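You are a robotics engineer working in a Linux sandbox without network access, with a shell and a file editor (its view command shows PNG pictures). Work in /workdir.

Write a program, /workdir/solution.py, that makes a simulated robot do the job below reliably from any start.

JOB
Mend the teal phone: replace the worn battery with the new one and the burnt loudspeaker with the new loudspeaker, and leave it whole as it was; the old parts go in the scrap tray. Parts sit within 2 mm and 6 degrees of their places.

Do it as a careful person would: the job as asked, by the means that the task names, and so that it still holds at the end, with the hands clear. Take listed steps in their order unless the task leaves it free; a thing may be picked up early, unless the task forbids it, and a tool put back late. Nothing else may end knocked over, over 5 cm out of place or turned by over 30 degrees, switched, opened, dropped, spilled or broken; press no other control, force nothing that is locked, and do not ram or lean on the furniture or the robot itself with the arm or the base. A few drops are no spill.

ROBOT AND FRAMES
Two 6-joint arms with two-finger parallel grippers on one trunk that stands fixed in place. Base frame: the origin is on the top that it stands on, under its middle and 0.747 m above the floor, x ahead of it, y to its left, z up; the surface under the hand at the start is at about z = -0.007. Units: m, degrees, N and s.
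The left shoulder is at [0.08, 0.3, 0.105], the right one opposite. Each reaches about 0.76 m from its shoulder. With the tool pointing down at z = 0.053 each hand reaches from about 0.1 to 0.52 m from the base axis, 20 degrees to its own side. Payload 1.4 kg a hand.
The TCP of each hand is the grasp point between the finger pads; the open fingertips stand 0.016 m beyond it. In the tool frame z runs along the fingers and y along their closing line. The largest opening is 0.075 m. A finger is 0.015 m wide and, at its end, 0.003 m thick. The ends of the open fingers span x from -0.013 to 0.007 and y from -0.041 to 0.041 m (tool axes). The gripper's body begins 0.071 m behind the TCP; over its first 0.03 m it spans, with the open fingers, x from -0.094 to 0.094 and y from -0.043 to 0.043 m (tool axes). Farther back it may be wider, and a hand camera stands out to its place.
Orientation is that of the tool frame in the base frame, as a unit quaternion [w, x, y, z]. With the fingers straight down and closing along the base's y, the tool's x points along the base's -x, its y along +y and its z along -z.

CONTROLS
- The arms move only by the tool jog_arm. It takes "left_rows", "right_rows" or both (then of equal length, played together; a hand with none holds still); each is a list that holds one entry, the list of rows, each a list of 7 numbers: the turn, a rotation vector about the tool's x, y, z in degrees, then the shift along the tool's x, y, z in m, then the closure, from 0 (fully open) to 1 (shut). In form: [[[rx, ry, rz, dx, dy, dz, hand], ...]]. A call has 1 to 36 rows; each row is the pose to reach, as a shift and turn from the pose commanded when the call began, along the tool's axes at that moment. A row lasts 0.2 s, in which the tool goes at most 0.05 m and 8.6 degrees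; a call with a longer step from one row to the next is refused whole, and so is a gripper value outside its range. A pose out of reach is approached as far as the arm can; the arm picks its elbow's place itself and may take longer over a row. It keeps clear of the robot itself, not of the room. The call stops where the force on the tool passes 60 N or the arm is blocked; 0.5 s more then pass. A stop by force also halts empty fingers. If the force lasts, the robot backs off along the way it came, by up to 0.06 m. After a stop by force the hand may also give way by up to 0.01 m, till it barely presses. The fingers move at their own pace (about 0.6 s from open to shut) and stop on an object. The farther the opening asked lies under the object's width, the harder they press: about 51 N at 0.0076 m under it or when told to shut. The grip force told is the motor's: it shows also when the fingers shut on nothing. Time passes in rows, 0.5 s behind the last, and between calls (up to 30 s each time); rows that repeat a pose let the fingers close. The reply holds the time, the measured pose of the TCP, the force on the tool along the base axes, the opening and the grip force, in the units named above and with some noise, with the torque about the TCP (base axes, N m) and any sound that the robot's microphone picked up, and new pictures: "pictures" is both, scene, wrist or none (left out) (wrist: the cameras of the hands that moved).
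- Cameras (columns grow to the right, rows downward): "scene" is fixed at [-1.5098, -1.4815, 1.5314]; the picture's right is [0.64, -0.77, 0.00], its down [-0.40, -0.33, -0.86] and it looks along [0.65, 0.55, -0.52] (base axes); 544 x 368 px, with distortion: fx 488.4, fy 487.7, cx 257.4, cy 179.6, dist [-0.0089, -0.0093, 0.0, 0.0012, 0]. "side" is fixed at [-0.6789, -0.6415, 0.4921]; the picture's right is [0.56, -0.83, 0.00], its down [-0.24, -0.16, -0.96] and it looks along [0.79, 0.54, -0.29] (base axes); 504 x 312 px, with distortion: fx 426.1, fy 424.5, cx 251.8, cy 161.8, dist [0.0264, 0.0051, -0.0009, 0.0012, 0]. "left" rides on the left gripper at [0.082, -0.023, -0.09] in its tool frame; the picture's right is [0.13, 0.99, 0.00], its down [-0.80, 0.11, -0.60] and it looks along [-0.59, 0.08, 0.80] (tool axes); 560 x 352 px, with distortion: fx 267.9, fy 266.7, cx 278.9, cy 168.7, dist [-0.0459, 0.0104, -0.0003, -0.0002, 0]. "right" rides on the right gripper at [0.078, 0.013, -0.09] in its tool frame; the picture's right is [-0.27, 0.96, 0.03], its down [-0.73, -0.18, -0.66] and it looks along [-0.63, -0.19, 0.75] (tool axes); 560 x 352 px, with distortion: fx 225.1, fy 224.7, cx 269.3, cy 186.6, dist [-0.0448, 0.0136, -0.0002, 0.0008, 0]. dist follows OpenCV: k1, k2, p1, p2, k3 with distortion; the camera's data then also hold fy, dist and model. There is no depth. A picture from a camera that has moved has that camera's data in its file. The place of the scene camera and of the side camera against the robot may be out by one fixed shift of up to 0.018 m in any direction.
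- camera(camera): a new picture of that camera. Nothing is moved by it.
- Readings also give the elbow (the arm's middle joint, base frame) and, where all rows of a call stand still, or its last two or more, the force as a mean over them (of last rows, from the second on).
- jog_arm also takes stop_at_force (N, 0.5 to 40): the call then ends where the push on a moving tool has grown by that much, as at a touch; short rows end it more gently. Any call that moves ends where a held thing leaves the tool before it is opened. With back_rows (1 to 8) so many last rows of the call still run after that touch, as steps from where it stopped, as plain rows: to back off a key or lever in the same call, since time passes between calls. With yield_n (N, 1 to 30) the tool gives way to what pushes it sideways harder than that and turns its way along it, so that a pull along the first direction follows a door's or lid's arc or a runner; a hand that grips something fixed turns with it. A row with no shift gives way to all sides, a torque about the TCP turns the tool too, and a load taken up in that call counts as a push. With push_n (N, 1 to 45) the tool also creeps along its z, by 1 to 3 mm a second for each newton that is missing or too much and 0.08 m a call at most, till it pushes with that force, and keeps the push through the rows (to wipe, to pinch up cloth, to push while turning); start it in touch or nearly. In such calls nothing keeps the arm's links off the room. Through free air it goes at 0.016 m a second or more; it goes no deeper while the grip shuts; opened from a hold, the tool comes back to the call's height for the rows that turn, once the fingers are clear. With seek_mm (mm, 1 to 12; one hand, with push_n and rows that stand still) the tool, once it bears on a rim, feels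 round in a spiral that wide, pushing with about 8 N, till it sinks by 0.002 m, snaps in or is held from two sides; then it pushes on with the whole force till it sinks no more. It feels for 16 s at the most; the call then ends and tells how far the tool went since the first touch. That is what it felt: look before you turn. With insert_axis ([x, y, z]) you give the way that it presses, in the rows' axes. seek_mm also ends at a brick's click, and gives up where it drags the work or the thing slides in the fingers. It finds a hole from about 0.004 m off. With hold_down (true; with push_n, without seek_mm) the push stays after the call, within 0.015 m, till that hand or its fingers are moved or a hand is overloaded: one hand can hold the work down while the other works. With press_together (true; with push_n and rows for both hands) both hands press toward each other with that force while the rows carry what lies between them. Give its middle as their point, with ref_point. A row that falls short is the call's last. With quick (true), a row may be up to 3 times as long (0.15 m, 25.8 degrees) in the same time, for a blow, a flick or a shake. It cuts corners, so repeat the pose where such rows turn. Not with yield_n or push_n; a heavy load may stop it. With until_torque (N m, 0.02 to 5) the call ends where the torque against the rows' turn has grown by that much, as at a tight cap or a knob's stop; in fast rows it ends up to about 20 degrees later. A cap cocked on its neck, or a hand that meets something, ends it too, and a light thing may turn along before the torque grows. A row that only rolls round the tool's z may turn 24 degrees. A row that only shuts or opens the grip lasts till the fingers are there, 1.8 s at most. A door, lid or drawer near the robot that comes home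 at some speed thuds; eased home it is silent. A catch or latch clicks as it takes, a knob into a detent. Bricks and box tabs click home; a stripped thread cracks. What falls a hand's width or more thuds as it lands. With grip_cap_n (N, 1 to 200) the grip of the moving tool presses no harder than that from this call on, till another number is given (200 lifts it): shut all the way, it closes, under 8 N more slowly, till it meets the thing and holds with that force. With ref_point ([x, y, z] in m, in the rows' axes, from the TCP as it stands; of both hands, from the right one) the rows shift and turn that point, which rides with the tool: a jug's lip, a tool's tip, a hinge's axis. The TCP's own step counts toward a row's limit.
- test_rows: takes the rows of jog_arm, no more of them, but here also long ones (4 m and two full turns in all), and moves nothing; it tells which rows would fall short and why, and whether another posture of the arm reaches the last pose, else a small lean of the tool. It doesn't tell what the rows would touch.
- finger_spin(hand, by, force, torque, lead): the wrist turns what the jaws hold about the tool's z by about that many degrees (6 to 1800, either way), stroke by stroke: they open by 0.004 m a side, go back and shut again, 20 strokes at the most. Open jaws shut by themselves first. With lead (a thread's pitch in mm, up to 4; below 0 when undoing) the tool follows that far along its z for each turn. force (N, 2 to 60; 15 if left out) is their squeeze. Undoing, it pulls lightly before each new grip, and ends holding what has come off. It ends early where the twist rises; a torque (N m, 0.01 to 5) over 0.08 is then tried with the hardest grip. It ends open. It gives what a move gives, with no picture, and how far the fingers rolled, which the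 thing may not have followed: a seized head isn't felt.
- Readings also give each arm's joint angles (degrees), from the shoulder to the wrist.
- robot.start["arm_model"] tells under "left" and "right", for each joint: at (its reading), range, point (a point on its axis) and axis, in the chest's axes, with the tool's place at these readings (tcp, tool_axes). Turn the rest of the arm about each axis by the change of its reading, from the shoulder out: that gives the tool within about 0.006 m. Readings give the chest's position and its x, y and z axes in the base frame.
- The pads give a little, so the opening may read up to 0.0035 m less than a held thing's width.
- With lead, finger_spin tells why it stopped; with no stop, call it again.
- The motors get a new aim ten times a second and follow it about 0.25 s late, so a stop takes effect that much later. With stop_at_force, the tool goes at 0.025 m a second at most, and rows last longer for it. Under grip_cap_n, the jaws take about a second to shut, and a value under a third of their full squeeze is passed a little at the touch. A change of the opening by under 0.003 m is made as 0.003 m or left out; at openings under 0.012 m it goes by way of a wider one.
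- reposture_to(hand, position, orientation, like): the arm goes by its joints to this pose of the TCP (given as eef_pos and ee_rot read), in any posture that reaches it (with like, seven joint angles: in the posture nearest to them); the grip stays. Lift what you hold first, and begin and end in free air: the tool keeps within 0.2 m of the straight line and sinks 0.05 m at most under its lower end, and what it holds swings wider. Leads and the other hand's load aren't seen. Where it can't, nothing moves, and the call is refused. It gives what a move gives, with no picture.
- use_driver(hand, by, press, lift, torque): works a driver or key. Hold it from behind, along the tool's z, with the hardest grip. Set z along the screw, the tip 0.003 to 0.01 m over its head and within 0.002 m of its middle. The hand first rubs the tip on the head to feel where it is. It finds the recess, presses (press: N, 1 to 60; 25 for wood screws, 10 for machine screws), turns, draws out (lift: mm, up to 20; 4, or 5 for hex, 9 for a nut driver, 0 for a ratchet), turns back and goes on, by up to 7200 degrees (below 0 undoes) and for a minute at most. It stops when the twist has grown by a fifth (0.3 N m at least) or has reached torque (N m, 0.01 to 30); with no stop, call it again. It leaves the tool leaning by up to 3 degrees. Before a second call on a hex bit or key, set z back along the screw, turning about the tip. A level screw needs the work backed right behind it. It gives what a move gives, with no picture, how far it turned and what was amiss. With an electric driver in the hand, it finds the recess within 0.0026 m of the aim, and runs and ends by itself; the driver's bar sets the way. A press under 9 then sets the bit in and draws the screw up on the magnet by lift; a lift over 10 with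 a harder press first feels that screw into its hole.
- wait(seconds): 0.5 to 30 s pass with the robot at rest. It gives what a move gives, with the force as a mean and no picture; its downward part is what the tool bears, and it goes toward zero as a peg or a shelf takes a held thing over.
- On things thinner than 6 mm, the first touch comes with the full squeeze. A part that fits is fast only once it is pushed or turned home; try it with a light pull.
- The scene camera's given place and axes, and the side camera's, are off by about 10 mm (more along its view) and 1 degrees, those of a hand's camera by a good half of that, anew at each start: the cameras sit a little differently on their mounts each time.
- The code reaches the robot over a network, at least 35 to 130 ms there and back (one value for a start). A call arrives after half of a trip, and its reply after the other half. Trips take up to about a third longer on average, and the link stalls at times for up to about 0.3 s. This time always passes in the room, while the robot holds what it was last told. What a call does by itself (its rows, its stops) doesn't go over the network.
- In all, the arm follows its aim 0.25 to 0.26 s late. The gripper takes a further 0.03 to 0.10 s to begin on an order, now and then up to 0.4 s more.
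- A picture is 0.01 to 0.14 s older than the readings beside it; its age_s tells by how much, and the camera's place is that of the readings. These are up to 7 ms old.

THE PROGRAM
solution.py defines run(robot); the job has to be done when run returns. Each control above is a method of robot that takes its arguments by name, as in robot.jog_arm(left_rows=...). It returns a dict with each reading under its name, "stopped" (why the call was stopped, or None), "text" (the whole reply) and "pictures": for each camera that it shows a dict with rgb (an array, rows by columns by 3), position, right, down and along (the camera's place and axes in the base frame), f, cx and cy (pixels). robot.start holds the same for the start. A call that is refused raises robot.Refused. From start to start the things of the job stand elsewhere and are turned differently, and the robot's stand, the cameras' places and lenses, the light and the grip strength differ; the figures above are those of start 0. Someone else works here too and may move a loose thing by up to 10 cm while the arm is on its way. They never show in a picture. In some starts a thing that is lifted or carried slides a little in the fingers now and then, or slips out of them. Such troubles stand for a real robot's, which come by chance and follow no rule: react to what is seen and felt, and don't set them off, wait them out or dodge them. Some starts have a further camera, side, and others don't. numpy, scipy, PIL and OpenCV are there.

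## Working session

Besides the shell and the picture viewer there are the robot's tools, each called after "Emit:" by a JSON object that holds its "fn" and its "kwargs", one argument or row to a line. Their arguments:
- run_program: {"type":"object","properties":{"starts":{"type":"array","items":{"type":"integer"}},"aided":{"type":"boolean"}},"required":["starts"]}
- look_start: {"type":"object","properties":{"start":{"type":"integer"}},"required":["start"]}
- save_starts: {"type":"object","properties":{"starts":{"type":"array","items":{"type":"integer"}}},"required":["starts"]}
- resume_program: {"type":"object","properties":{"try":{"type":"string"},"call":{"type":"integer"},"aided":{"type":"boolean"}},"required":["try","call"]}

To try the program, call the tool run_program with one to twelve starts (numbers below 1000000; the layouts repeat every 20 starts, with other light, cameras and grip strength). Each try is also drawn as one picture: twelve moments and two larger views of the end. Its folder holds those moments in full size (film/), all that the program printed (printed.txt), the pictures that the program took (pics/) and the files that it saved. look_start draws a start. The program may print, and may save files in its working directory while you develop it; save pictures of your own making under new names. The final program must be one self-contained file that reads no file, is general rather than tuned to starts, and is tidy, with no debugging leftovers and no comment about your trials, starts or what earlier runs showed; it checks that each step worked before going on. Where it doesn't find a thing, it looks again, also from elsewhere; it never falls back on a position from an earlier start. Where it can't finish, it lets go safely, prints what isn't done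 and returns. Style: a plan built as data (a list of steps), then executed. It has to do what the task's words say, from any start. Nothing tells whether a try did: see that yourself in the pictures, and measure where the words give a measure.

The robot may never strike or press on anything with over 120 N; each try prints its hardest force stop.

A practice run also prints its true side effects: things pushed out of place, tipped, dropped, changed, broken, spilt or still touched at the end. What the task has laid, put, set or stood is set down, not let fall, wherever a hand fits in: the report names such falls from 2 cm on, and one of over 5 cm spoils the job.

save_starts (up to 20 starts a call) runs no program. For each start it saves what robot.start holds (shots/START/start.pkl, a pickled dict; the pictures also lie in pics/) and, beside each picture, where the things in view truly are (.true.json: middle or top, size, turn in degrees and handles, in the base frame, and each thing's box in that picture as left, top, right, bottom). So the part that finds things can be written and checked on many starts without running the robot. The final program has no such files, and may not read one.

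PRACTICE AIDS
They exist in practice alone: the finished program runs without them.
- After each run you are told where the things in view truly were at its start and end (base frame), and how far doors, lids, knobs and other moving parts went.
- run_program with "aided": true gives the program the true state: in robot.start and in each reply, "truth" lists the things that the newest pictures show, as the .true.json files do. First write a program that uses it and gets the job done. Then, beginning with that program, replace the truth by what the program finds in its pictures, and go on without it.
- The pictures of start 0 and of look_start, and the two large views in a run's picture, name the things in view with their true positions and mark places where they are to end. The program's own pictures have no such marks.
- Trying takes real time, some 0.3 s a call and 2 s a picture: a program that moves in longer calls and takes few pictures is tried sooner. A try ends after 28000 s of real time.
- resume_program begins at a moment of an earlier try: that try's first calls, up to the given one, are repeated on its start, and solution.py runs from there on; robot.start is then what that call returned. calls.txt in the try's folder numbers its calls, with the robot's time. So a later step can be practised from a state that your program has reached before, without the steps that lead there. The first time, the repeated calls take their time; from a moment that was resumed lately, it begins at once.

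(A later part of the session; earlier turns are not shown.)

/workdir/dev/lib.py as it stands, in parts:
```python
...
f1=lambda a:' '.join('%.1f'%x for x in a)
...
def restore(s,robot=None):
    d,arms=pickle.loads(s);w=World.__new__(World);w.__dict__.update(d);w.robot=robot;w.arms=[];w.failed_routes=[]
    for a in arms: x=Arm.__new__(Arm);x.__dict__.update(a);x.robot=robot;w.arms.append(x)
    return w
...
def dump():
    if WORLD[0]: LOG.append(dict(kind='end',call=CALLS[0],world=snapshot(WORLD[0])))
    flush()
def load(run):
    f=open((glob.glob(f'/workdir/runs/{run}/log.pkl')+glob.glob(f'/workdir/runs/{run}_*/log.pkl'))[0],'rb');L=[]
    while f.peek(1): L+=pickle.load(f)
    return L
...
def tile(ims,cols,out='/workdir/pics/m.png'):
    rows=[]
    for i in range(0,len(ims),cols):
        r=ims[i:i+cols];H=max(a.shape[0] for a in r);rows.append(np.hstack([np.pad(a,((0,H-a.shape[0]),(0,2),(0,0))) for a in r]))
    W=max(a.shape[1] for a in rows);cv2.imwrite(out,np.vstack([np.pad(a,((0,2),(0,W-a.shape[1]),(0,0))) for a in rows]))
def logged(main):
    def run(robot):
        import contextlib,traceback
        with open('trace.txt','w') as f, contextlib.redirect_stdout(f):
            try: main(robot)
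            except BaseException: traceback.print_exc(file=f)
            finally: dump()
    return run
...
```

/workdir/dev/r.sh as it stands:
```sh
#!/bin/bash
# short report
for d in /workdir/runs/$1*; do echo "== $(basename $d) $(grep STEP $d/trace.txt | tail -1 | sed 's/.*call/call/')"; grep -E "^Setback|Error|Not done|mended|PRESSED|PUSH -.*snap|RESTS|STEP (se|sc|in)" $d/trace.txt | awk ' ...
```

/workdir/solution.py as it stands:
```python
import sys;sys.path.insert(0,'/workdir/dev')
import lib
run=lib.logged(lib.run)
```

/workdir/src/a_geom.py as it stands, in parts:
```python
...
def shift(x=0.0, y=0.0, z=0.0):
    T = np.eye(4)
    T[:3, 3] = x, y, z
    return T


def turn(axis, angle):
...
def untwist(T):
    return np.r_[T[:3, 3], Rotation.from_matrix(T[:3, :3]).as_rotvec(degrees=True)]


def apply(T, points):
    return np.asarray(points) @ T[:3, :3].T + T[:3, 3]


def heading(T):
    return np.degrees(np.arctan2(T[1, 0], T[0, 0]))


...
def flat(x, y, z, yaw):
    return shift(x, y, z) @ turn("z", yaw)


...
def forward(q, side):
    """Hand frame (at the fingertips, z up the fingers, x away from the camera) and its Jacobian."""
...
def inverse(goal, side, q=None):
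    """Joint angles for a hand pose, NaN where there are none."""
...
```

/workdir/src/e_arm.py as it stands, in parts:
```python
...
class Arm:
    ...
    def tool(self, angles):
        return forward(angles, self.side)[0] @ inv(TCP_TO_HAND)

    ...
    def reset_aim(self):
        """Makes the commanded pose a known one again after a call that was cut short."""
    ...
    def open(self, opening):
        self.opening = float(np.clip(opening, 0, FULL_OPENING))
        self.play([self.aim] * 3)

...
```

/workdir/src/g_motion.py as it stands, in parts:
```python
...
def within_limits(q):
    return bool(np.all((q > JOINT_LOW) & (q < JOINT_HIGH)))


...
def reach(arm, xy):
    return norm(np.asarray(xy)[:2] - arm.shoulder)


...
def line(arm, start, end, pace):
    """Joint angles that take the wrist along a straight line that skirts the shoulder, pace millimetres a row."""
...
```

```bash
cd /workdir/dev; cat > x3.py <<'E'
import sys;sys.path.insert(0,'/workdir/dev')
import lib,numpy as np
SEED=0;N=2
class Dropper:
    def __init__(s,r):
        s.r=r;s.rng=np.random.default_rng([SEED,int(r.start['pictures']['left']['rgb'].sum())%100000])
        s.parts=list(s.rng.choice(['shell','upper cover','lower cover','worn battery','burnt speaker','new battery','new speaker'],N,replace=False))
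    def __getattr__(s,k): return getattr(s.r,k)
    def jog_arm(s,**k):
        key=[x for x in k if 'rows' in x][0];rows=k[key][0];w=lib.WORLD[0];part=w and w.held.get(key[:-5])
        if part in s.parts and sys._getframe(2).f_code.co_name=='follow' and len(rows)>6 and s.rng.random()<len(rows)/(25 if 'er' in part and 'cover' not in part else 45):
            s.parts.remove(part);n=int(s.rng.integers(4,len(rows)));gap=[a for a in w.arms if a.name==key[:-5]][0].gap
            rows=[list(r) for r in rows[:n]]
            for r in rows[-2:]: r[6]=1-(gap+5)/75.2
            s.r.jog_arm(**{key:[rows]},quick=True);lib.CALLS[0]+=1;print('Setback: TEST DROP',part,n,len(k[key][0]))
            return s.r.jog_arm(**{key:[[[0]*6+[1]]*3]})|{'stopped':'test'}
        return s.r.jog_arm(**k)
run=lib.logged(lambda r:lib.run(Dropper(r)))
E
cp x3.py ../solution.py
```

```text
(no output)
```

Emit:
{"fn": "run_program", "kwargs": {
  "starts": [7,19,100,101,102,103,104,105,108,109]
}}

```text
start 7: the program ran to its end; ended at 837 s after 510 calls; force stops 0; side effects: none; picture: runs/033_start7/film.png
truly, at the start (base frame, m): phone frame middle [0.354, 0.109, 0.032], turned -81.0 degrees; battery middle [0.269, 0.351, 0.014], turned 121.0 degrees; loudspeaker middle [0.279, 0.289, 0.014], turned 79.0 degrees; back shell middle [0.354, 0.109, 0.035], turned -81.0 degrees; scrap top [0.411, -0.192, 0.004], turned -85.0 degrees; scrap tray middle [0.411, -0.192, 0.012], turned -85.0 degrees; parts rest middle [0.271, 0.322, 0.006], turned -75.0 degrees; leaflet middle [0.62, 0.208, 0.142], turned -83.0 degrees; shell carton middle [0.523, 0.623, 0.09], turned -93.0 degrees; air duster can middle [0.755, -0.331, 0.084], turned -87.0 degrees; shell carton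 middle [0.526, 0.628, 0.054], turned -88.0 degrees; shell carton middle [0.529, 0.633, 0.018], turned -95.0 degrees
truly, at the end (base frame, m): phone frame middle [0.354, 0.109, 0.032], turned -81.0 degrees; battery middle [0.347, 0.108, 0.034], turned -81.0 degrees; back shell middle [0.354, 0.109, 0.035], turned -81.0 degrees; worn battery middle [0.409, -0.169, 0.006], turned -62.0 degrees; burnt loudspeaker middle [0.41, -0.236, 0.006], turned -100.0 degrees; scrap top [0.411, -0.192, 0.004], turned -85.0 degrees; parts rest middle [0.271, 0.322, 0.006], turned -75.0 degrees; scrap tray middle [0.411, -0.192, 0.012], turned -85.0 degrees; shell carton middle [0.523, 0.623, 0.09], turned -93.0 degrees; shell carton middle [0.526, 0.628, 0.054], turned -88.0 degrees; shell carton middle [0.529, 0.633, 0.018], turned -95.0 degrees

start 19: the program ran to its end; ended at 933 s after 571 calls; force stops 0; side effects: none; picture: runs/033_start19/film.png
truly, at the start (base frame, m): phone frame middle [0.35, 0.015, 0.026], turned -81.0 degrees; battery middle [0.182, 0.124, 0.007], turned -88.0 degrees; loudspeaker middle [0.199, 0.067, 0.007], turned 96.0 degrees; back shell middle [0.35, 0.015, 0.03], turned -81.0 degrees; scrap top [0.422, -0.255, -0.003], turned -83.0 degrees; scrap tray middle [0.422, -0.255, 0.005], turned -83.0 degrees; leaflet middle [0.577, 0.12, 0.122], turned -79.0 degrees; shell carton middle [0.512, 0.532, 0.084], turned -101.0 degrees; shell carton middle [0.516, 0.536, 0.047], turned -96.0 degrees; shell carton middle [0.52, 0.54, 0.011], turned -103.0 degrees; parts rest middle [0.189, 0.104, -0.001], turned -79.0 degrees; air duster can middle [0.745, -0.479, 0.078], turned -116.0 degrees
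truly, at the end (base frame, m): phone frame middle [0.35, 0.015, 0.026], turned -81.0 degrees; battery middle [0.343, 0.013, 0.029], turned -81.0 degrees; loudspeaker middle [0.3, -0.006, 0.029], turned -80.0 degrees; back shell middle [0.35, 0.015, 0.03], turned -80.0 degrees; worn battery middle [0.428, -0.28, -0.001], turned -121.0 degrees; burnt loudspeaker middle [0.421, -0.216, -0.001], turned -120.0 degrees; scrap top [0.422, -0.255, -0.003], turned -83.0 degrees; scrap tray middle [0.422, -0.255, 0.005], turned -83.0 degrees; parts rest middle [0.189, 0.104, -0.001], turned -79.0 degrees; shell carton middle [0.512, 0.532, 0.084], turned -101.0 degrees; shell carton middle [0.516, 0.536, 0.047], turned -96.0 degrees; shell carton middle [0.52, 0.54, 0.011], turned -103.0 degrees

start 100: the program ran to its end; ended at 885 s after 556 calls; force stops 0; side effects: none; picture: runs/033_start100/film.png
truly, at the start (base frame, m): phone frame middle [0.35, 0.038, 0.026], turned -100.0 degrees; battery middle [0.287, 0.245, 0.007], turned 127.0 degrees; loudspeaker middle [0.309, 0.18, 0.007], turned 87.0 degrees; back shell middle [0.35, 0.038, 0.029], turned -100.0 degrees; scrap tray middle [0.313, -0.282, 0.006], turned -97.0 degrees; parts rest middle [0.295, 0.216, -0.001], turned -71.0 degrees; air duster can middle [0.584, -0.496, 0.083], turned -68.0 degrees; leaflet middle [0.602, -0.088, 0.116], turned -100.0 degrees; shell carton middle [0.723, 0.417, 0.077], turned -111.0 degrees; shell carton middle [0.728, 0.421, 0.044], turned -106.0 degrees; shell carton middle [0.732, 0.424, 0.01], turned -113.0 degrees
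truly, at the end (base frame, m): phone frame middle [0.35, 0.038, 0.026], turned -100.0 degrees; back shell middle [0.35, 0.038, 0.029], turned -100.0 degrees; worn battery middle [0.322, -0.258, -0.001], turned -92.0 degrees; burnt loudspeaker middle [0.315, -0.321, -0.001], turned -2.0 degrees; scrap top [0.313, -0.282, -0.003], turned -97.0 degrees; scrap tray middle [0.313, -0.282, 0.006], turned -97.0 degrees; parts rest middle [0.295, 0.216, -0.001], turned -71.0 degrees; air duster can middle [0.584, -0.496, 0.083], turned -68.0 degrees

start 101: the program ran to its end; ended at 878 s after 537 calls; force stops 0; side effects: none; picture: runs/033_start101/film.png
truly, at the start (base frame, m): phone frame middle [0.359, -0.029, 0.033], turned -87.0 degrees; battery middle [0.454, 0.221, 0.013], turned -79.0 degrees; loudspeaker middle [0.461, 0.158, 0.013], turned -87.0 degrees; back shell middle [0.359, -0.029, 0.036], turned -87.0 degrees; scrap top [0.387, -0.347, 0.002], turned -80.0 degrees; scrap tray middle [0.387, -0.347, 0.01], turned -80.0 degrees; parts rest middle [0.455, 0.193, 0.005], turned -82.0 degrees; leaflet middle [0.584, -0.111, 0.125], turned -90.0 degrees; shell carton middle [0.574, 0.495, 0.081], turned -86.0 degrees; shell carton middle [0.577, 0.5, 0.048], turned -81.0 degrees; shell carton middle [0.579, 0.505, 0.015], turned -88.0 degrees; air duster can middle [0.653, -0.549, 0.085], turned -44.0 degrees
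truly, at the end (base frame, m): phone frame middle [0.359, -0.029, 0.033], turned -87.0 degrees; battery middle [0.352, -0.029, 0.035], turned -87.0 degrees; loudspeaker middle [0.305, -0.044, 0.035], turned -88.0 degrees; large board cover middle [0.403, -0.027, 0.036], turned -87.0 degrees; narrow bottom cover middle [0.305, -0.032, 0.036], turned -87.0 degrees; back shell middle [0.359, -0.029, 0.036], turned -87.0 degrees; worn battery middle [0.386, -0.326, 0.004], turned -62.0 degrees; burnt loudspeaker middle [0.393, -0.389, 0.004], turned -153.0 degrees; scrap top [0.387, -0.347, 0.002], turned -80.0 degrees; scrap tray middle [0.387, -0.347, 0.01], turned -80.0 degrees; parts rest middle [0.455, 0.193, 0.005], turned -82.0 degrees; shell carton middle [0.574, 0.495, 0.081], turned -86.0 degrees; shell carton middle [0.577, 0.5, 0.048], turned -81.0 degrees; shell carton middle [0.579, 0.505, 0.015], turned -88.0 degrees

start 102: the program ran to its end; ended at 707 s after 437 calls; force stops 0; side effects: none; picture: runs/033_start102/film.png
truly, at the start (base frame, m): phone frame middle [0.337, 0.072, 0.025], turned -77.0 degrees; battery middle [0.295, 0.229, 0.007], turned -76.0 degrees; loudspeaker middle [0.298, 0.168, 0.007], turned -78.0 degrees; back shell middle [0.337, 0.072, 0.029], turned -77.0 degrees; scrap top [0.414, -0.232, -0.005], turned -60.0 degrees; leaflet middle [0.515, 0.185, 0.131], turned -78.0 degrees; scrap tray middle [0.414, -0.232, 0.003], turned -60.0 degrees; parts rest middle [0.296, 0.204, -0.002], turned -77.0 degrees; air duster can middle [0.725, -0.353, 0.088], turned -66.0 degrees; shell carton middle [0.47, 0.598, 0.073], turned -104.0 degrees; shell carton middle [0.474, 0.601, 0.04], turned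 -99.0 degrees; shell carton middle [0.478, 0.605, 0.008], turned -106.0 degrees
truly, at the end (base frame, m): phone frame middle [0.337, 0.072, 0.025], turned -77.0 degrees; battery middle [0.33, 0.071, 0.028], turned -77.0 degrees; loudspeaker middle [0.288, 0.049, 0.028], turned -77.0 degrees; back shell middle [0.337, 0.072, 0.029], turned -77.0 degrees; worn battery middle [0.401, -0.211, -0.002], turned -120.0 degrees; burnt loudspeaker middle [0.431, -0.265, -0.002], turned 150.0 degrees; scrap top [0.414, -0.232, -0.005], turned -60.0 degrees; scrap tray middle [0.414, -0.232, 0.003], turned -60.0 degrees; parts rest middle [0.296, 0.204, -0.002], turned -77.0 degrees; shell carton middle [0.47, 0.598, 0.073], turned -104.0 degrees; shell carton middle [0.474, 0.601, 0.04], turned -99.0 degrees; shell carton middle [0.478, 0.605, 0.008], turned -106.0 degrees; leaflet middle [0.515, 0.185, 0.131], turned -78.0 degrees

start 103: the program ran to its end; ended at 687 s after 453 calls; force stops 0; side effects: none; picture: runs/033_start103/film.png
truly, at the start (base frame, m): phone frame middle [0.269, 0.062, 0.025], turned -98.0 degrees; battery middle [0.188, 0.252, 0.007], turned -91.0 degrees; loudspeaker middle [0.209, 0.196, 0.007], turned -67.0 degrees; back shell middle [0.269, 0.062, 0.028], turned -98.0 degrees; scrap top [0.258, -0.229, -0.004], turned -95.0 degrees; scrap tray middle [0.258, -0.229, 0.005], turned -95.0 degrees; air duster can middle [0.536, -0.464, 0.077], turned -148.0 degrees; parts rest middle [0.194, 0.229, -0.002], turned -65.0 degrees; leaflet middle [0.527, 0.066, 0.118], turned -103.0 degrees; shell carton middle [0.598, 0.526, 0.083], turned -109.0 degrees; shell carton middle [0.603, 0.53, 0.047], turned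 -104.0 degrees; shell carton middle [0.607, 0.533, 0.01], turned -111.0 degrees
truly, at the end (base frame, m): phone frame middle [0.269, 0.062, 0.025], turned -98.0 degrees; battery middle [0.262, 0.063, 0.028], turned -98.0 degrees; back shell middle [0.269, 0.062, 0.028], turned -98.0 degrees; worn battery middle [0.262, -0.206, -0.002], turned -60.0 degrees; burnt loudspeaker middle [0.252, -0.269, -0.002], turned -120.0 degrees; scrap top [0.258, -0.229, -0.004], turned -95.0 degrees; scrap tray middle [0.258, -0.229, 0.005], turned -95.0 degrees; parts rest middle [0.194, 0.23, -0.002], turned -65.0 degrees; air duster can middle [0.536, -0.464, 0.077], turned -148.0 degrees; shell carton middle [0.598, 0.526, 0.083], turned -109.0 degrees; shell carton middle [0.603, 0.53, 0.047], turned -104.0 degrees

start 104: the program ran to its end; ended at 293 s after 176 calls; force stops 0; side effects: none; picture: runs/033_start104/film.png
truly, at the start (base frame, m): phone frame middle [0.294, 0.107, 0.029], turned -82.0 degrees; battery middle [0.212, 0.299, 0.011], turned -78.0 degrees; loudspeaker middle [0.235, 0.236, 0.011], turned 127.0 degrees; back shell middle [0.294, 0.107, 0.032], turned -82.0 degrees; scrap top [0.363, -0.181, 0.001], turned -82.0 degrees; leaflet middle [0.523, 0.235, 0.138], turned -71.0 degrees; scrap tray middle [0.363, -0.181, 0.01], turned -82.0 degrees; parts rest middle [0.223, 0.271, 0.003], turned -71.0 degrees; air duster can middle [0.609, -0.354, 0.08], turned -115.0 degrees; shell carton middle [0.459, 0.623, 0.08], turned -50.0 degrees; shell carton middle [0.458, 0.628, 0.047], turned -45.0 degrees; shell carton middle [0.457, 0.634, 0.014], turned -52.0 degrees
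truly, at the end (base frame, m): phone frame middle [0.294, 0.107, 0.029], turned -82.0 degrees; battery middle [0.212, 0.299, 0.011], turned -78.0 degrees; loudspeaker middle [0.235, 0.236, 0.011], turned 127.0 degrees; large board cover middle [0.335, 0.113, 0.032], turned -82.0 degrees; narrow bottom cover middle [0.244, 0.1, 0.032], turned -82.0 degrees; back shell middle [0.288, 0.097, 0.038], turned -85.0 degrees; worn battery middle [0.288, 0.106, 0.032], turned -82.0 degrees; scrap top [0.363, -0.181, 0.001], turned -82.0 degrees; parts rest middle [0.223, 0.271, 0.003], turned -71.0 degrees; scrap tray middle [0.363, -0.181, 0.01], turned -82.0 degrees; shell carton middle [0.459, 0.623, 0.08], turned -50.0 degrees; shell carton middle [0.458, 0.628, 0.047], turned -45.0 degrees; shell carton middle [0.457, 0.634, 0.014], turned -52.0 degrees; leaflet middle [0.523, 0.235, 0.138], turned -71.0 degrees; air duster can middle [0.609, -0.354, 0.08], turned -115.0 degrees

start 105: the program ran to its end; ended at 808 s after 518 calls; force stops 0; side effects: none; picture: runs/033_start105/film.png
truly, at the start (base frame, m): phone frame middle [0.345, 0.073, 0.025], turned -91.0 degrees; battery middle [0.342, 0.241, 0.005], turned -137.0 degrees; loudspeaker middle [0.303, 0.191, 0.005], turned -124.0 degrees; back shell middle [0.345, 0.073, 0.028], turned -91.0 degrees; scrap top [0.36, -0.248, -0.005], turned -94.0 degrees; scrap tray middle [0.36, -0.248, 0.003], turned -94.0 degrees; parts rest middle [0.325, 0.22, -0.003], turned -124.0 degrees; air duster can middle [0.613, -0.421, 0.078], turned -75.0 degrees; leaflet middle [0.598, 0.115, 0.116], turned -88.0 degrees; shell carton middle [0.605, 0.575, 0.082], turned -133.0 degrees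; shell carton middle [0.611, 0.576, 0.045], turned -128.0 degrees; shell carton middle [0.616, 0.578, 0.009], turned -135.0 degrees
truly, at the end (base frame, m): phone frame middle [0.345, 0.073, 0.025], turned -91.0 degrees; battery middle [0.338, 0.073, 0.028], turned -91.0 degrees; loudspeaker middle [0.291, 0.061, 0.028], turned -91.0 degrees; back shell middle [0.345, 0.073, 0.028], turned -91.0 degrees; worn battery middle [0.355, -0.222, -0.003], turned -59.0 degrees; burnt loudspeaker middle [0.354, -0.283, -0.003], turned -179.0 degrees; scrap top [0.36, -0.248, -0.005], turned -94.0 degrees; scrap tray middle [0.36, -0.248, 0.003], turned -94.0 degrees; parts rest middle [0.325, 0.22, -0.003], turned -124.0 degrees

start 108: the program ran to its end; ended at 738 s after 462 calls; force stops 0; side effects: none; picture: runs/033_start108/film.png
truly, at the start (base frame, m): phone frame middle [0.264, 0.128, 0.026], turned -79.0 degrees; battery middle [0.206, 0.385, 0.007], turned -49.0 degrees; loudspeaker middle [0.259, 0.343, 0.007], turned -50.0 degrees; back shell middle [0.264, 0.128, 0.03], turned -79.0 degrees; scrap top [0.342, -0.162, -0.004], turned -79.0 degrees; scrap tray middle [0.342, -0.162, 0.005], turned -79.0 degrees; parts rest middle [0.23, 0.369, -0.002], turned -45.0 degrees; air duster can middle [0.641, -0.308, 0.085], turned -104.0 degrees; leaflet middle [0.524, 0.06, 0.126], turned -90.0 degrees; shell carton middle [0.442, 0.653, 0.08], turned -45.0 degrees; shell carton middle [0.441, 0.659, 0.045], turned -40.0 degrees; shell carton middle [0.439, 0.665, 0.01], turned -47.0 degrees; wire spool middle [0.664, -0.559, 0.006], turned -129.0 degrees
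truly, at the end (base frame, m): phone frame middle [0.264, 0.128, 0.026], turned -79.0 degrees; camera module middle [0.315, 0.155, 0.029], turned -79.0 degrees; battery middle [0.257, 0.126, 0.029], turned -79.0 degrees; loudspeaker middle [0.213, 0.105, 0.029], turned -79.0 degrees; large board cover middle [0.163, 0.245, -0.005], turned -46.0 degrees; narrow bottom cover middle [0.169, 0.482, -0.005], turned -46.0 degrees; back shell middle [0.162, -0.043, -0.004], turned -136.0 degrees; worn battery middle [0.338, -0.139, -0.002], turned -60.0 degrees; burnt loudspeaker middle [0.361, -0.201, -0.002], turned -179.0 degrees; scrap top [0.342, -0.162, -0.004], turned -79.0 degrees; parts rest middle [0.23, 0.369, -0.002], turned -45.0 degrees; scrap tray middle [0.342, -0.162, 0.005], turned -79.0 degrees; shell carton middle [0.442, 0.653, 0.08], turned -45.0 degrees; shell carton middle [0.441, 0.659, 0.045], turned -40.0 degrees; shell carton middle [0.439, 0.665, 0.01], turned -47.0 degrees; air duster can middle [0.641, -0.308, 0.085], turned -104.0 degrees

start 109: the program ran to its end; ended at 688 s after 429 calls; force stops 0; side effects: none; picture: runs/033_start109/film.png
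truly, at the start (base frame, m): phone frame middle [0.267, -0.133, 0.024], turned -104.0 degrees; battery middle [0.277, 0.048, 0.005], turned -140.0 degrees; loudspeaker middle [0.227, 0.014, 0.005], turned -143.0 degrees; back shell middle [0.267, -0.133, 0.027], turned -104.0 degrees; scrap top [0.204, -0.437, -0.006], turned -111.0 degrees; scrap tray middle [0.204, -0.437, 0.003], turned -111.0 degrees; shell carton middle [0.627, 0.238, 0.073], turned -155.0 degrees; shell carton middle [0.633, 0.238, 0.04], turned -150.0 degrees; shell carton middle [0.638, 0.237, 0.007], turned -157.0 degrees; leaflet middle [0.503, -0.095, 0.113], turned -112.0 degrees; parts rest middle [0.257, 0.035, -0.003], turned -138.0 degrees
truly, at the end (base frame, m): phone frame middle [0.267, -0.133, 0.024], turned -104.0 degrees; battery middle [0.26, -0.132, 0.026], turned -104.0 degrees; loudspeaker middle [0.213, -0.132, 0.026], turned -104.0 degrees; large board cover middle [0.307, -0.144, 0.027], turned -104.0 degrees; narrow bottom cover middle [0.216, -0.121, 0.027], turned -104.0 degrees; back shell middle [0.267, -0.133, 0.027], turned -104.0 degrees; worn battery middle [0.189, -0.448, -0.003], turned -151.0 degrees; burnt loudspeaker middle [0.21, -0.393, -0.003], turned -151.0 degrees; scrap top [0.204, -0.437, -0.006], turned -111.0 degrees; scrap tray middle [0.204, -0.437, 0.003], turned -111.0 degrees; parts rest middle [0.257, 0.035, -0.003], turned -138.0 degrees; shell carton middle [0.627, 0.238, 0.073], turned -155.0 degrees; shell carton middle [0.633, 0.238, 0.04], turned -150.0 degrees; air duster can middle [0.425, -0.76, 0.079], turned -66.0 degrees; shell carton middle [0.638, 0.237, 0.007], turned -157.0 degrees
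```

```bash
cd /workdir/dev; ./r.sh 033 | grep -v -E "^$|slipped out" | sed 's/  STEP //; s/Setback: //' | cut -c1-120; grep -c -E "leant|out of reach" ../runs/033*/trace.txt | grep -v ':0'
```

```text
== 033_start100 call 551 cpu 55
scrap ['burnt speaker'] call 190: TEST DROP burnt speaker 12 17
0.7 [8] 
install ['new speaker'] call 359: TEST DROP new speaker 7 24
0.1 [8] 0.3 [12] 0.5 [20] 0.8 [12] The phone is mended.
== 033_start101 call 532 cpu 55
set_aside ['upper cover'] call 93: TEST DROP upper cover 4 13
install ['new battery'] call 243: TEST DROP new battery 4 8
0.7 [8] 0.5 [8] 
install ['upper cover'] call 381: the upper cover isn't where it was
0.8 [32] 0.6 [32] 0.9 [20] The phone is mended.
== 033_start102 call 432 cpu 41
scrap ['worn battery'] call 141: TEST DROP worn battery 9 15
0.2 [8] 0.5 [20] 0.3 [8] 0.4 [8] 0.2 [8] The phone is mended.
== 033_start103 call 448 cpu 53
set_aside ['lower cover'] call 111: TEST DROP lower cover 6 18
install ['new battery'] call 209: TEST DROP new battery 5 8
0.1 [8] 0.6 [16] 0.3 [8] 0.6 [8] 0.3 [12] The phone is mended.
== 033_start104 call 171 cpu 53
set_aside ['shell'] call 52: TEST DROP shell 4 18
set_aside ['shell'] call 86: the phone is nowhere to be seen
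set_aside ['shell'] call 101: the phone is nowhere to be seen
set_aside ['shell'] call 115: the phone is nowhere to be seen
set_aside ['shell'] call 129: the phone is nowhere to be seen
set_aside ['shell'] call 143: the phone is nowhere to be seen
set_aside ['shell'] call 157: the phone is nowhere to be seen
Not done: set aside shell
== 033_start105 call 513 cpu 51
set_aside ['upper cover'] call 100: TEST DROP upper cover 4 12
0.2 [12] 
install ['new speaker'] call 307: TEST DROP new speaker 7 8
0.3 [8] 0.2 [12] 2.0 0.2 [16] 0.3 [36] The phone is mended.
== 033_start108 call 456 cpu 54
set_aside ['upper cover'] call 87: it found no way there; nothing moved
0.8 [24] 1.4 1.4 1.8 1.1 [32] 
install ['upper cover'] call 391: the left arm was stopped on its way
install ['upper cover'] call 393: the left arm was stopped on its way
install ['upper cover'] call 406: the left arm was stopped on its way
install ['upper cover'] call 416: the left arm was stopped on its way
install ['upper cover'] call 426: the left arm was stopped on its way
install ['upper cover'] call 436: the left arm was stopped on its way
install ['upper cover'] call 446: the left arm was stopped on its way
Not done: install upper cover
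== 033_start109 call 424 cpu 45
0.1 [16] [4] 0.5 [12] 0.8 [16] 0.3 [36] The phone is mended.
== 033_start19 call 566 cpu 56
set_aside ['lower cover'] call 126: TEST DROP lower cover 5 9
0.7 [8] 1.2 0.3 [32] 0.7 [28] 
install ['lower cover'] call 471: the lower cover isn't where it was
0.2 [16] 0.7 [40] The phone is mended.
== 033_start7 call 505 cpu 45
scrap ['burnt speaker'] call 193: TEST DROP burnt speaker 8 10
0.1 [16] 0.5 [40] 0.6 [28] 0.6 [20] 0.2 [12] The phone is mended.
../runs/033_start108/trace.txt:9
```

```bash
cd /workdir/dev; grep -E -B3 "leant|out of reach" ../runs/033_start108/trace.txt | sed 's/  */ /g' | cut -c1-420 | head -16; python3 - <<'E'
from lib import *
for e in load('033_start108'):
    if e['kind']=='play' and any('reach' in k for k in e['o']):
        T=forward(e['aim'],1)[0];print(e['call'],'aim',f1(e['aim']),'q',f1(e['q']),f1(T[:3,3]),'room',[round(min(norm(p[:2]-[60,300]) for p in apply(forward(q,1)[0],GRIPPER_BACK))) for q in (e['aim'],e['q'])])
E
```

```text
 #116 play l n6 t185 p 309.1 136.7 52.8 | dq 0.1 0.3 0.1 -0.2 0.0 -0.0 | F 0.3 0.3 0.8 | gap 57.0 
 #117 picture left
 fit upper cover -0.19 -0.05 0.02 -0.09 -0.54 -0.02 0.23 score 0.79 share 0.86
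 #118 play l n10 t187 p 170.2 244.4 55.0 | dq 2.1 -0.0 -0.6 0.1 0.3 0.5 | F 1.2 -1.1 1.0 | gap 57.0 {'left hand out of reach, approached as far as the arm can': "row 7 (row 7: the arm would meet the robot's body; short by 0.006 m and 1.0 degrees)"}
--
 LAID 4.99 -0.23 0.57 -0.06 -1.35 0.29
 #123 play l n3 t194 p 163.8 249.2 -5.1 | dq -0.0 0.3 0.1 0.1 0.0 -0.0 | F 0.4 -1.2 1.5 | gap 57.0 
 #124 play l n3 t196 p 163.7 249.2 -5.1 | dq -0.0 0.3 0.1 0.1 0.0 -0.0 | F 1.2 -0.1 0.1 | gap 67.2 
 #125 play l n12 t197 p 164.8 248.8 -1.9 | dq 0.0 3.1 11.2 -14.8 0.1 -0.1 | F 0.4 0.4 -2.2 | gap 67.2 {'left hand out of reach, approached as far as the arm can': "row 2 (row 2: the arm would meet the robot's body; short by 0.006 m and 0.0 degrees)"}
--
 fit upper cover 0.00 0.00 0.00 0.00 0.00 0.00 0.00 score 0.00 share 0.00
 fit upper cover 3.31 -21.31 -4.19 -1.83 0.25 3.87 0.00 score 0.55 share 0.82
 fit upper cover -3.56 21.37 -4.35 1.25 -1.61 3.97 0.00 score 0.86 share 0.82
 #402 play l n12 t642 p 166.6 246.7 58.8 | dq 1.2 0.4 -1.5 0.4 -0.4 -5.2 | F 0.6 -0.7 1.2 | gap 74.7 {'left hand out of reach, approached as far as the arm can': "row 9 (row 9: the arm would meet the robot's body; short by 0.006 m and 6.0 degrees)", 'stops so far': 1}
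 #403 reset l n0 t0 p 166.5 246.0 58.8 | dq 0.1 0.3 0.1 0.0 -0.0 0.4 | F -0.6 0.8 -0.9 | gap 74.7 
 #404 picture left
118 aim 10.4 -28.4 138.4 70.7 91.5 54.8 q 12.5 -28.4 137.8 70.8 91.8 55.2 169.2 248.3 52.8 room [90, 92]
125 aim 10.9 -28.3 138.4 71.7 91.6 55.0 q 10.9 -25.2 149.6 56.9 91.7 54.9 164.5 248.6 52.9 room [90, 89]
402 aim 13.9 -29.8 138.7 71.6 94.0 58.6 q 15.1 -29.4 137.2 72.0 93.6 53.3 165.6 248.5 52.9 room [94, 84]
405 aim 11.5 -26.7 147.7 60.0 92.3 56.0 q 15.1 -29.4 137.2 72.0 93.4 53.8 165.0 248.7 8.6 room [91, 85]
415 aim 21.2 -32.9 139.4 71.9 99.5 65.4 q 21.7 -31.0 137.4 71.8 98.3 58.3 166.3 249.0 53.3 room [99, 88]
425 aim 20.8 -32.7 139.4 71.8 99.5 65.2 q 21.6 -31.2 137.6 71.7 98.2 58.4 167.0 249.5 53.4 room [99, 88]
435 aim 20.5 -33.0 139.5 71.7 99.1 64.8 q 21.4 -31.0 137.4 71.5 97.9 58.0 166.5 249.1 53.2 room [99, 88]
445 aim 21.3 -32.8 139.4 71.7 99.6 65.5 q 22.6 -30.1 136.9 71.2 98.2 55.9 167.2 248.6 53.3 room [100, 84]
455 aim 20.7 -33.3 139.7 71.7 99.1 64.7 q 21.8 -31.7 137.7 71.3 98.0 58.2 166.0 248.9 53.1 room [98, 88]
```

```bash
cd /workdir/dev; cat > x4.py <<'E'
import sys;sys.path.insert(0,'/workdir/dev')
from lib import *
def run(robot):
    rng=np.random.default_rng(int(robot.start['pictures']['left']['rgb'].sum())%1000);out=[]
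    for name in('left','right'):
        arm=Arm(robot,name);arm.reset_aim();n=0
        while n<(900 if name=='left' else 600):
            b=rng.uniform(-100,60)*arm.side;r=rng.uniform(70,260) if rng.random()<.75 else rng.uniform(200,400)
            T=flat(*arm.shoulder,rng.choice([-5,10,52,52,100,135]),b)@flat(r,0,0,rng.uniform(-105,105))@turn('y',rng.choice([0,rng.uniform(-30,30)]))
            q=inverse(T,arm.side)
            if not within_limits(q): continue
            s=untwist(inv(arm.tool(arm.aim))@arm.tool(q));n+=1
            o=robot.test_rows(**{name+'_rows':[[np.r_[s[3:],s[:3]/1000,0].tolist()]]})
            out.append((arm.side,T,q,o['text']))
    print(o.keys());pickle.dump(out,open('reach.pkl','wb'))
E
cp x4.py ../solution.py
```

```text
(no output)
```

Emit:
{"fn": "run_program", "kwargs": {
  "starts": [108,3]
}}

```text
start 108: the program ran to its end; ended at 108 s after 1502 calls; force stops 0; side effects: none; picture: runs/034_start108/film.png
truly, at the start (base frame, m): phone frame middle [0.264, 0.128, 0.026], turned -79.0 degrees; battery middle [0.206, 0.385, 0.007], turned -49.0 degrees; loudspeaker middle [0.259, 0.343, 0.007], turned -50.0 degrees; back shell middle [0.264, 0.128, 0.03], turned -79.0 degrees; scrap top [0.342, -0.162, -0.004], turned -79.0 degrees; scrap tray middle [0.342, -0.162, 0.005], turned -79.0 degrees; parts rest middle [0.23, 0.369, -0.002], turned -45.0 degrees; air duster can middle [0.641, -0.308, 0.085], turned -104.0 degrees; leaflet middle [0.524, 0.06, 0.126], turned -90.0 degrees; shell carton middle [0.442, 0.653, 0.08], turned -45.0 degrees; shell carton middle [0.441, 0.659, 0.045], turned -40.0 degrees; shell carton middle [0.439, 0.665, 0.01], turned -47.0 degrees; wire spool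 middle [0.664, -0.559, 0.006], turned -129.0 degrees
truly, at the end (base frame, m): phone frame middle [0.264, 0.128, 0.026], turned -79.0 degrees; battery middle [0.206, 0.385, 0.007], turned -49.0 degrees; loudspeaker middle [0.259, 0.343, 0.007], turned -50.0 degrees; back shell middle [0.264, 0.128, 0.03], turned -79.0 degrees; scrap top [0.342, -0.162, -0.004], turned -79.0 degrees; scrap tray middle [0.342, -0.162, 0.005], turned -79.0 degrees; parts rest middle [0.23, 0.369, -0.002], turned -45.0 degrees; air duster can middle [0.641, -0.308, 0.085], turned -104.0 degrees; leaflet middle [0.524, 0.06, 0.126], turned -90.0 degrees; shell carton middle [0.442, 0.653, 0.08], turned -45.0 degrees; shell carton middle [0.441, 0.659, 0.045], turned -40.0 degrees; shell carton middle [0.439, 0.665, 0.01], turned -47.0 degrees; wire spool middle [0.664, -0.559, 0.006], turned -129.0 degrees
   #1 reset l n0 t0 p 399.1 290.9 101.6 | dq 0.0 0.3 0.1 0.0 -0.0 -0.0 | F -1.2 0.3 -1.2 | gap 75.0 
   #2 reset r n0 t0 p 400.2 -293.6 106.4 | dq 0.1 0.3 0.1 0.1 0.1 0.0 | F -0.4 0.5 -0.2 | gap 75.0 
dict_keys(['stopped', 'text', 'right hand would fall short', 'pictures'])

start 3: the program ran to its end; ended at 74 s after 1502 calls; force stops 0; side effects: none; picture: runs/034_start3/film.png
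truly, at the start (base frame, m): phone frame middle [0.269, 0.062, 0.025], turned -98.0 degrees; battery middle [0.188, 0.252, 0.007], turned -91.0 degrees; loudspeaker middle [0.209, 0.196, 0.007], turned -67.0 degrees; back shell middle [0.269, 0.062, 0.028], turned -98.0 degrees; scrap top [0.258, -0.229, -0.004], turned -95.0 degrees; scrap tray middle [0.258, -0.229, 0.005], turned -95.0 degrees; air duster can middle [0.536, -0.464, 0.077], turned -148.0 degrees; parts rest middle [0.194, 0.229, -0.002], turned -65.0 degrees; leaflet middle [0.527, 0.066, 0.118], turned -103.0 degrees; shell carton middle [0.598, 0.526, 0.083], turned -109.0 degrees; shell carton middle [0.603, 0.53, 0.047], turned -104.0 degrees; shell carton middle [0.607, 0.533, 0.01], turned -111.0 degrees; wire spool middle [0.469, -0.713, 0.008], turned 82.0 degrees
truly, at the end (base frame, m): phone frame middle [0.269, 0.062, 0.025], turned -98.0 degrees; battery middle [0.188, 0.252, 0.007], turned -91.0 degrees; loudspeaker middle [0.209, 0.196, 0.007], turned -67.0 degrees; back shell middle [0.269, 0.062, 0.028], turned -98.0 degrees; scrap top [0.258, -0.229, -0.004], turned -95.0 degrees; scrap tray middle [0.258, -0.229, 0.005], turned -95.0 degrees; air duster can middle [0.536, -0.464, 0.077], turned -148.0 degrees; parts rest middle [0.194, 0.229, -0.002], turned -65.0 degrees; leaflet middle [0.527, 0.066, 0.118], turned -103.0 degrees; shell carton middle [0.598, 0.526, 0.083], turned -109.0 degrees; shell carton middle [0.603, 0.53, 0.047], turned -104.0 degrees; shell carton middle [0.607, 0.533, 0.01], turned -111.0 degrees; wire spool middle [0.469, -0.713, 0.008], turned 82.0 degrees
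   #1 reset l n0 t0 p 398.7 291.2 99.9 | dq 0.1 0.3 0.1 0.0 0.0 0.0 | F -0.9 -0.9 0.9 | gap 74.9 
   #2 reset r n0 t0 p 399.0 -292.9 106.3 | dq 0.1 0.3 0.1 0.1 0.1 -0.0 | F -0.9 0.1 -1.5 | gap 74.9 
dict_keys(['stopped', 'text', 'every row is in reach', 'pictures'])
```

```bash
cd /workdir/dev; cat ../runs/034_start3/printed.txt | cut -c1-400; python3 - <<'E'
from lib import *
import re,collections
D=pickle.load(open('../runs/034_start108/reach.pkl','rb'))
for k,v in collections.Counter(re.sub(r'-?[\d.]+','N',d[3]) for d in D).most_common(8): print(v,k[:420])
E
```

```text
   #1 reset l n0 t0 p 398.7 291.2 99.9 | dq 0.1 0.3 0.1 0.0 0.0 0.0 | F -0.9 -0.9 0.9 | gap 74.9 
   #2 reset r n0 t0 p 399.0 -292.9 106.3 | dq 0.1 0.3 0.1 0.1 0.1 -0.0 | F -0.9 0.1 -1.5 | gap 74.9 
dict_keys(['stopped', 'text', 'every row is in reach', 'pictures'])
1168 every row is in reach
96 left hand would fall short: row N (row N: the arm would meet the robot's body; short by N m and N degrees; no clear posture reaches the last pose from here; it does with the tool turned by [N, N, N] degrees about the base axes)
82 left hand would fall short: row N (row N: the arm would meet the robot's body; short by N m and N degrees; no clear posture reaches the last pose from here)
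72 right hand would fall short: row N (row N: the arm would meet the robot's body; short by N m and N degrees; no clear posture reaches the last pose from here; it does with the tool turned by [N, N, N] degrees about the base axes)
57 right hand would fall short: row N (row N: the arm would meet the robot's body; short by N m and N degrees; no clear posture reaches the last pose from here)
8 right hand would fall short: row N (row N: the arm would meet the robot's body; short by N m and N degrees; another posture of the arm reaches the last pose)
5 left hand would fall short: row N (row N: the arm would meet the robot's body; short by N m and N degrees; another posture of the arm reaches the last pose)
3 left hand would fall short: row N (row N: joint N at its end (N is at the shoulder); short by N m and N degrees; no clear posture reaches the last pose from here; it does with the tool turned by [N, N, N] degrees about the base axes)
```

```bash
cd /workdir/dev; cat > body.py <<'E'
from lib import *
from scipy.optimize import minimize
ims=[];DD={}
for run in('108','3'):
  D=pickle.load(open(f'../runs/034_start{run}/reach.pkl','rb'))
  st=pickle.load(open(f'../shots/3/start.pkl','rb')) if run=='3' else None
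  w=restore([e for e in load('033_start108' if run=='108' else '031_start3') if 'world' in e][0]['world'])
  for side in(1,-1):
    M=[d for d in D if d[0]==side and('body' in d[3] or 'every' in d[3])];T=np.array([shift(-60,-300*side)@d[1] for d in M]);bad=np.array(['body' in d[3] for d in M])
    cam=w.belief.values[('left' if side==1 else 'right')+' mount'][:3,3];DD[run,side]=T,bad,cam,np.array([d[2] for d in M])
    room=np.array([min(norm(p[:2]) for p in apply(t,GRIPPER_BACK)) for t in T])
    print(run,side,'cam',f1(cam),' '.join('%d:%d/%d'%(a,bad[(room>=a)&(room<b)].sum(),((room>=a)&(room<b)).sum()) for a,b in zip([0,60,70,80,90,100,110,120,150],[60,70,80,90,100,110,120,150,900])))
    im=np.full((300,420,3),255,np.uint8)
    for t,b,r in zip(T,bad,room):
        c=apply(t,cam)
        if r>76: cv2.circle(im,(int(norm(c[:2])*2),300-int(c[2])),2,(0,0,255) if b else (0,150,0),-1)
    for x in(50,100,150): cv2.line(im,(2*x,280),(2*x,300),0)
    ims.append(im)
    print([f1(t[:3,3]) for t,b,r in zip(T,bad,room) if b and r>125][:8])
pickle.dump(DD,open('body.pkl','wb'));tile(ims,2)
E
python3 body.py
```

```text
108 1 cam -80.0 -11.6 105.2 0:80/135 60:7/27 70:11/36 80:12/42 90:11/41 100:9/40 110:12/48 120:18/131 150:23/393
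['-31.8 -286.7 100.0', '44.7 -286.5 -5.0', '68.3 106.1 52.0', '-37.1 -223.6 100.0', '-35.9 -253.9 52.0', '109.9 -12.4 52.0', '-19.4 -128.3 10.0', '-24.7 -257.1 52.0']
108 -1 cam -84.2 19.5 108.4 0:64/94 60:8/23 70:5/25 80:10/32 90:3/24 100:7/42 110:10/34 120:11/104 150:19/217
['67.2 215.4 52.0', '8.9 228.5 -5.0', '-33.6 240.8 10.0', '-38.7 384.6 52.0', '-18.0 240.6 52.0', '-12.9 189.9 52.0', '96.1 -23.2 52.0', '-12.2 236.4 -5.0']
3 1 cam -84.2 -19.7 108.8 0:89/137 60:8/28 70:17/40 80:8/24 90:11/41 100:15/43 110:10/52 120:15/144 150:30/383
['5.4 -226.7 10.0', '58.7 -88.0 52.0', '-14.4 -223.1 10.0', '-33.7 -229.3 100.0', '10.3 -237.1 10.0', '-19.3 -332.7 52.0', '35.1 -299.9 52.0', '2.8 -98.3 52.0']
3 -1 cam -80.5 11.7 106.6 0:70/102 60:6/20 70:6/20 80:11/30 90:6/27 100:8/29 110:9/29 120:16/102 150:15/235
['-14.4 223.3 10.0', '-16.5 126.3 10.0', '45.7 132.8 52.0', '69.1 103.8 52.0', '-25.9 225.4 -5.0', '-28.2 292.6 10.0', '102.8 -96.5 -5.0', '8.4 315.7 135.0']
```

View /workdir/pics/m.png

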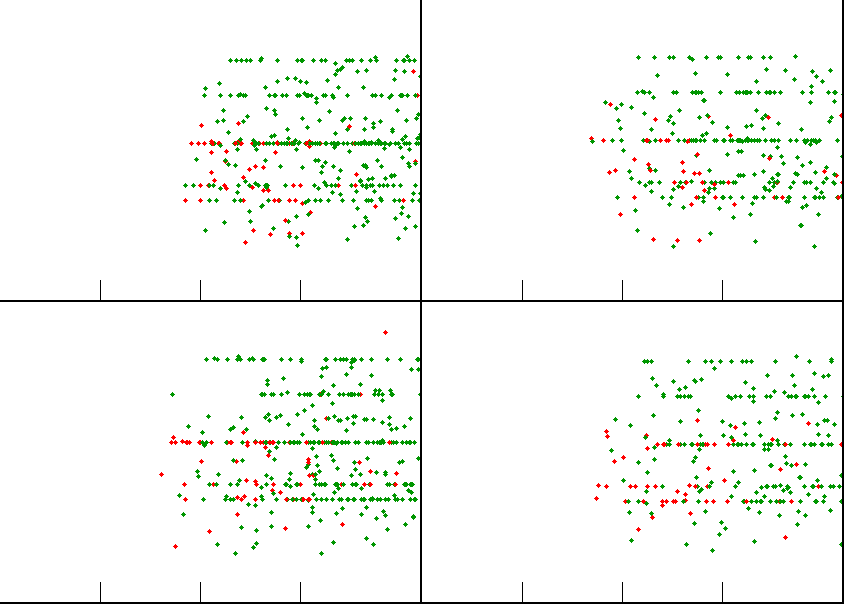

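```bash
cd /workdir/dev; python3 - <<'E'
from lib import *
DD=pickle.load(open('body.pkl','rb'));ims=[]
for zr in((-10,20),(40,60),(90,140)):
    im=np.full((400,400,3),255,np.uint8)
    for (run,side),(T,bad,cam,Q) in DD.items():
        for t,b in zip(T,bad):
            if zr[0]<t[2,3]<zr[1] and norm(t[:2,3]+[60,300*side])>190:
                c=apply(t,[0,0,100]);p=apply(inv(flat(*c,heading(t))),[0,0,0])
                cv2.circle(im,(int(200-p[1]),int(100-p[0])),2,(0,0,255) if b else (0,150,0),-1)
    cv2.rectangle(im,(157,6),(243,194),0);ims.append(im[:330])
for zr in((-10,20),(40,60),(90,140)):
    im=np.full((400,400,3),255,np.uint8)
    for (run,side),(T,bad,cam,Q) in DD.items():
        for t,b in zip(T,bad):
            if zr[0]<t[2,3]<zr[1] and norm(t[:2,3])>200:
                c=apply(t,[0,0,100])+[60,300*side,0]
                cv2.circle(im,(int(300-c[1]*side),int(250-c[0])),2,(0,0,255) if b else (0,150,0),-1)
    cv2.circle(im,(300,250),150,0);ims.append(im[:280])
tile(ims,3)
E
```

```text
(no output)
```

View /workdir/pics/m.png

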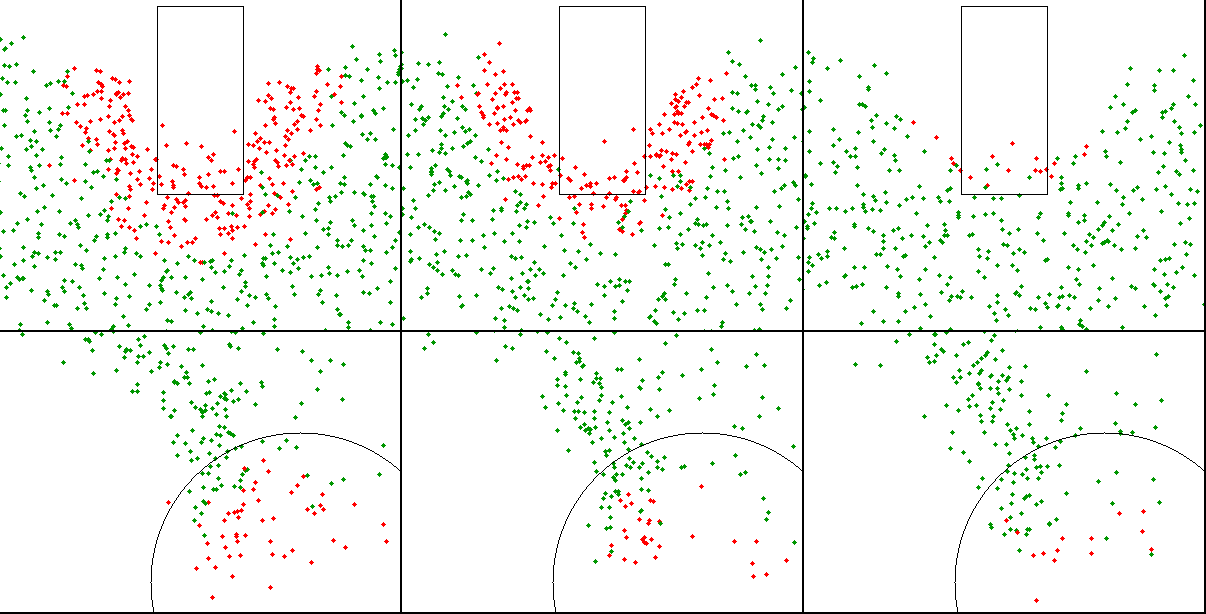

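```bash
cd /workdir/dev; cat > body2.py <<'E'
from lib import *
from scipy.optimize import minimize
DD=pickle.load(open('body.pkl','rb'))
T=np.vstack([v[0] for v in DD.values()]);bad=np.hstack([v[1] for v in DD.values()]);side=np.hstack([np.full(len(v[1]),k[1]) for k,v in DD.items()])
def room(p):
    ax,ay,az,bx,by,bz,R,H,R2,H2=p
    P=np.array([[ax,ay,az],[ax,-ay,az],[bx,by,bz],[bx,-by,bz]]);W=np.einsum('nij,kj->nki',T[:,:3,:3],P)+T[:,None,:3,3]
    a=np.hypot(norm(W[...,:2],axis=2),np.maximum(W[...,2]-H,0)).min(1)-R
    W=W+np.c_[0*side+60,300*side,0*side][:,None]
    return np.minimum(a,np.hypot(norm(W[...,:2],axis=2),np.maximum(W[...,2]-H2,0)).min(1)-R2)
def loss(p): return np.logaddexp(0,room(p)/4*np.where(bad,1,-1)).sum()
def rep(p):
    r=room(p);E=[-200,-20,-10,-5,0,5,10,15,20,30,900];print(f1(p),round(loss(p)),' '.join('%d:%d/%d'%(a,bad[(r>=a)&(r<b)].sum(),((r>=a)&(r<b)).sum()) for a,b in zip(E,E[1:])));return r
for p in([0,50,80,-70,0,100,80,100,70,100],[0,70,90,-90,20,100,65,130,60,100]):
    r=rep(minimize(loss,p,method='Powell').x)
for t,s,x in zip(T[bad&(r>12)],side[bad&(r>12)],r[bad&(r>12)]): print(s,f1(t[:3,3]),'yaw %.0f pitch %.0f room %.0f'%(heading(t),np.degrees(np.arcsin(t[2,0])),x))
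E
python3 body2.py
```

```text
18.5 16.8 52.0 -45.4 0.0 124.1 121.5 81.7 101.9 64.5 541 -200:390/401 -20:103/126 -10:52/69 -5:43/71 0:20/65 5:23/75 10:13/74 15:9/85 20:13/174 30:4/1834
16.9 22.9 38.3 -56.4 -0.0 114.0 114.1 74.7 97.5 54.1 548 -200:369/379 -20:120/141 -10:51/65 -5:43/77 0:23/72 5:22/65 10:16/84 15:7/82 20:10/164 30:9/1845
1 8.3 -132.2 10.0 yaw -152 pitch -26 room 17
1 36.0 -124.4 -5.0 yaw -118 pitch -28 room 27
1 -1.9 -140.2 52.0 yaw -118 pitch -9 room 33
1 88.4 -251.9 -5.0 yaw -156 pitch -17 room 30
1 2.0 -143.6 52.0 yaw -29 pitch 6 room 19
-1 67.2 215.4 52.0 yaw 164 pitch -24 room 22
-1 36.5 171.4 -5.0 yaw 132 pitch -22 room 33
-1 -14.3 139.3 52.0 yaw 39 pitch 0 room 20
-1 -12.6 132.5 10.0 yaw 42 pitch -7 room 12
-1 80.3 128.7 -5.0 yaw 140 pitch -26 room 24
-1 11.5 178.3 10.0 yaw 87 pitch -9 room 12
-1 -38.5 250.6 135.0 yaw 178 pitch 0 room 25
1 -27.3 -347.3 100.0 yaw -44 pitch 0 room 15
1 63.4 80.9 52.0 yaw 61 pitch -21 room 17
1 -9.3 -338.2 100.0 yaw -24 pitch 0 room 18
1 15.3 -152.2 -5.0 yaw -154 pitch 0 room 25
1 51.4 -177.5 -5.0 yaw -103 pitch -14 room 35
1 -33.0 -355.4 135.0 yaw -159 pitch 28 room 31
1 51.3 -120.3 10.0 yaw -133 pitch -20 room 13
1 56.9 -112.6 52.0 yaw -107 pitch 0 room 12
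1 -21.4 -145.4 52.0 yaw -21 pitch -22 room 21
1 49.3 -200.3 135.0 yaw -177 pitch -28 room 54
1 38.3 -383.4 -5.0 yaw -68 pitch -12 room 23
1 -29.7 -172.8 52.0 yaw -91 pitch 10 room 14
1 29.1 -158.8 10.0 yaw -16 pitch 22 room 28
1 12.5 -166.2 10.0 yaw 179 pitch -24 room 21
-1 73.1 92.1 10.0 yaw 93 pitch -23 room 14
-1 8.4 315.7 135.0 yaw 174 pitch 0 room 32
-1 -11.5 122.3 52.0 yaw 78 pitch -6 room 13
-1 -6.5 129.1 52.0 yaw 133 pitch 0 room 17
-1 93.0 251.2 -5.0 yaw 158 pitch -27 room 31
-1 -16.8 118.4 10.0 yaw 107 pitch -27 room 23
-1 11.5 147.0 52.0 yaw 174 pitch -25 room 15
-1 11.2 139.9 52.0 yaw 117 pitch -7 room 30
-1 -11.5 148.8 -5.0 yaw -173 pitch 0 room 12
```

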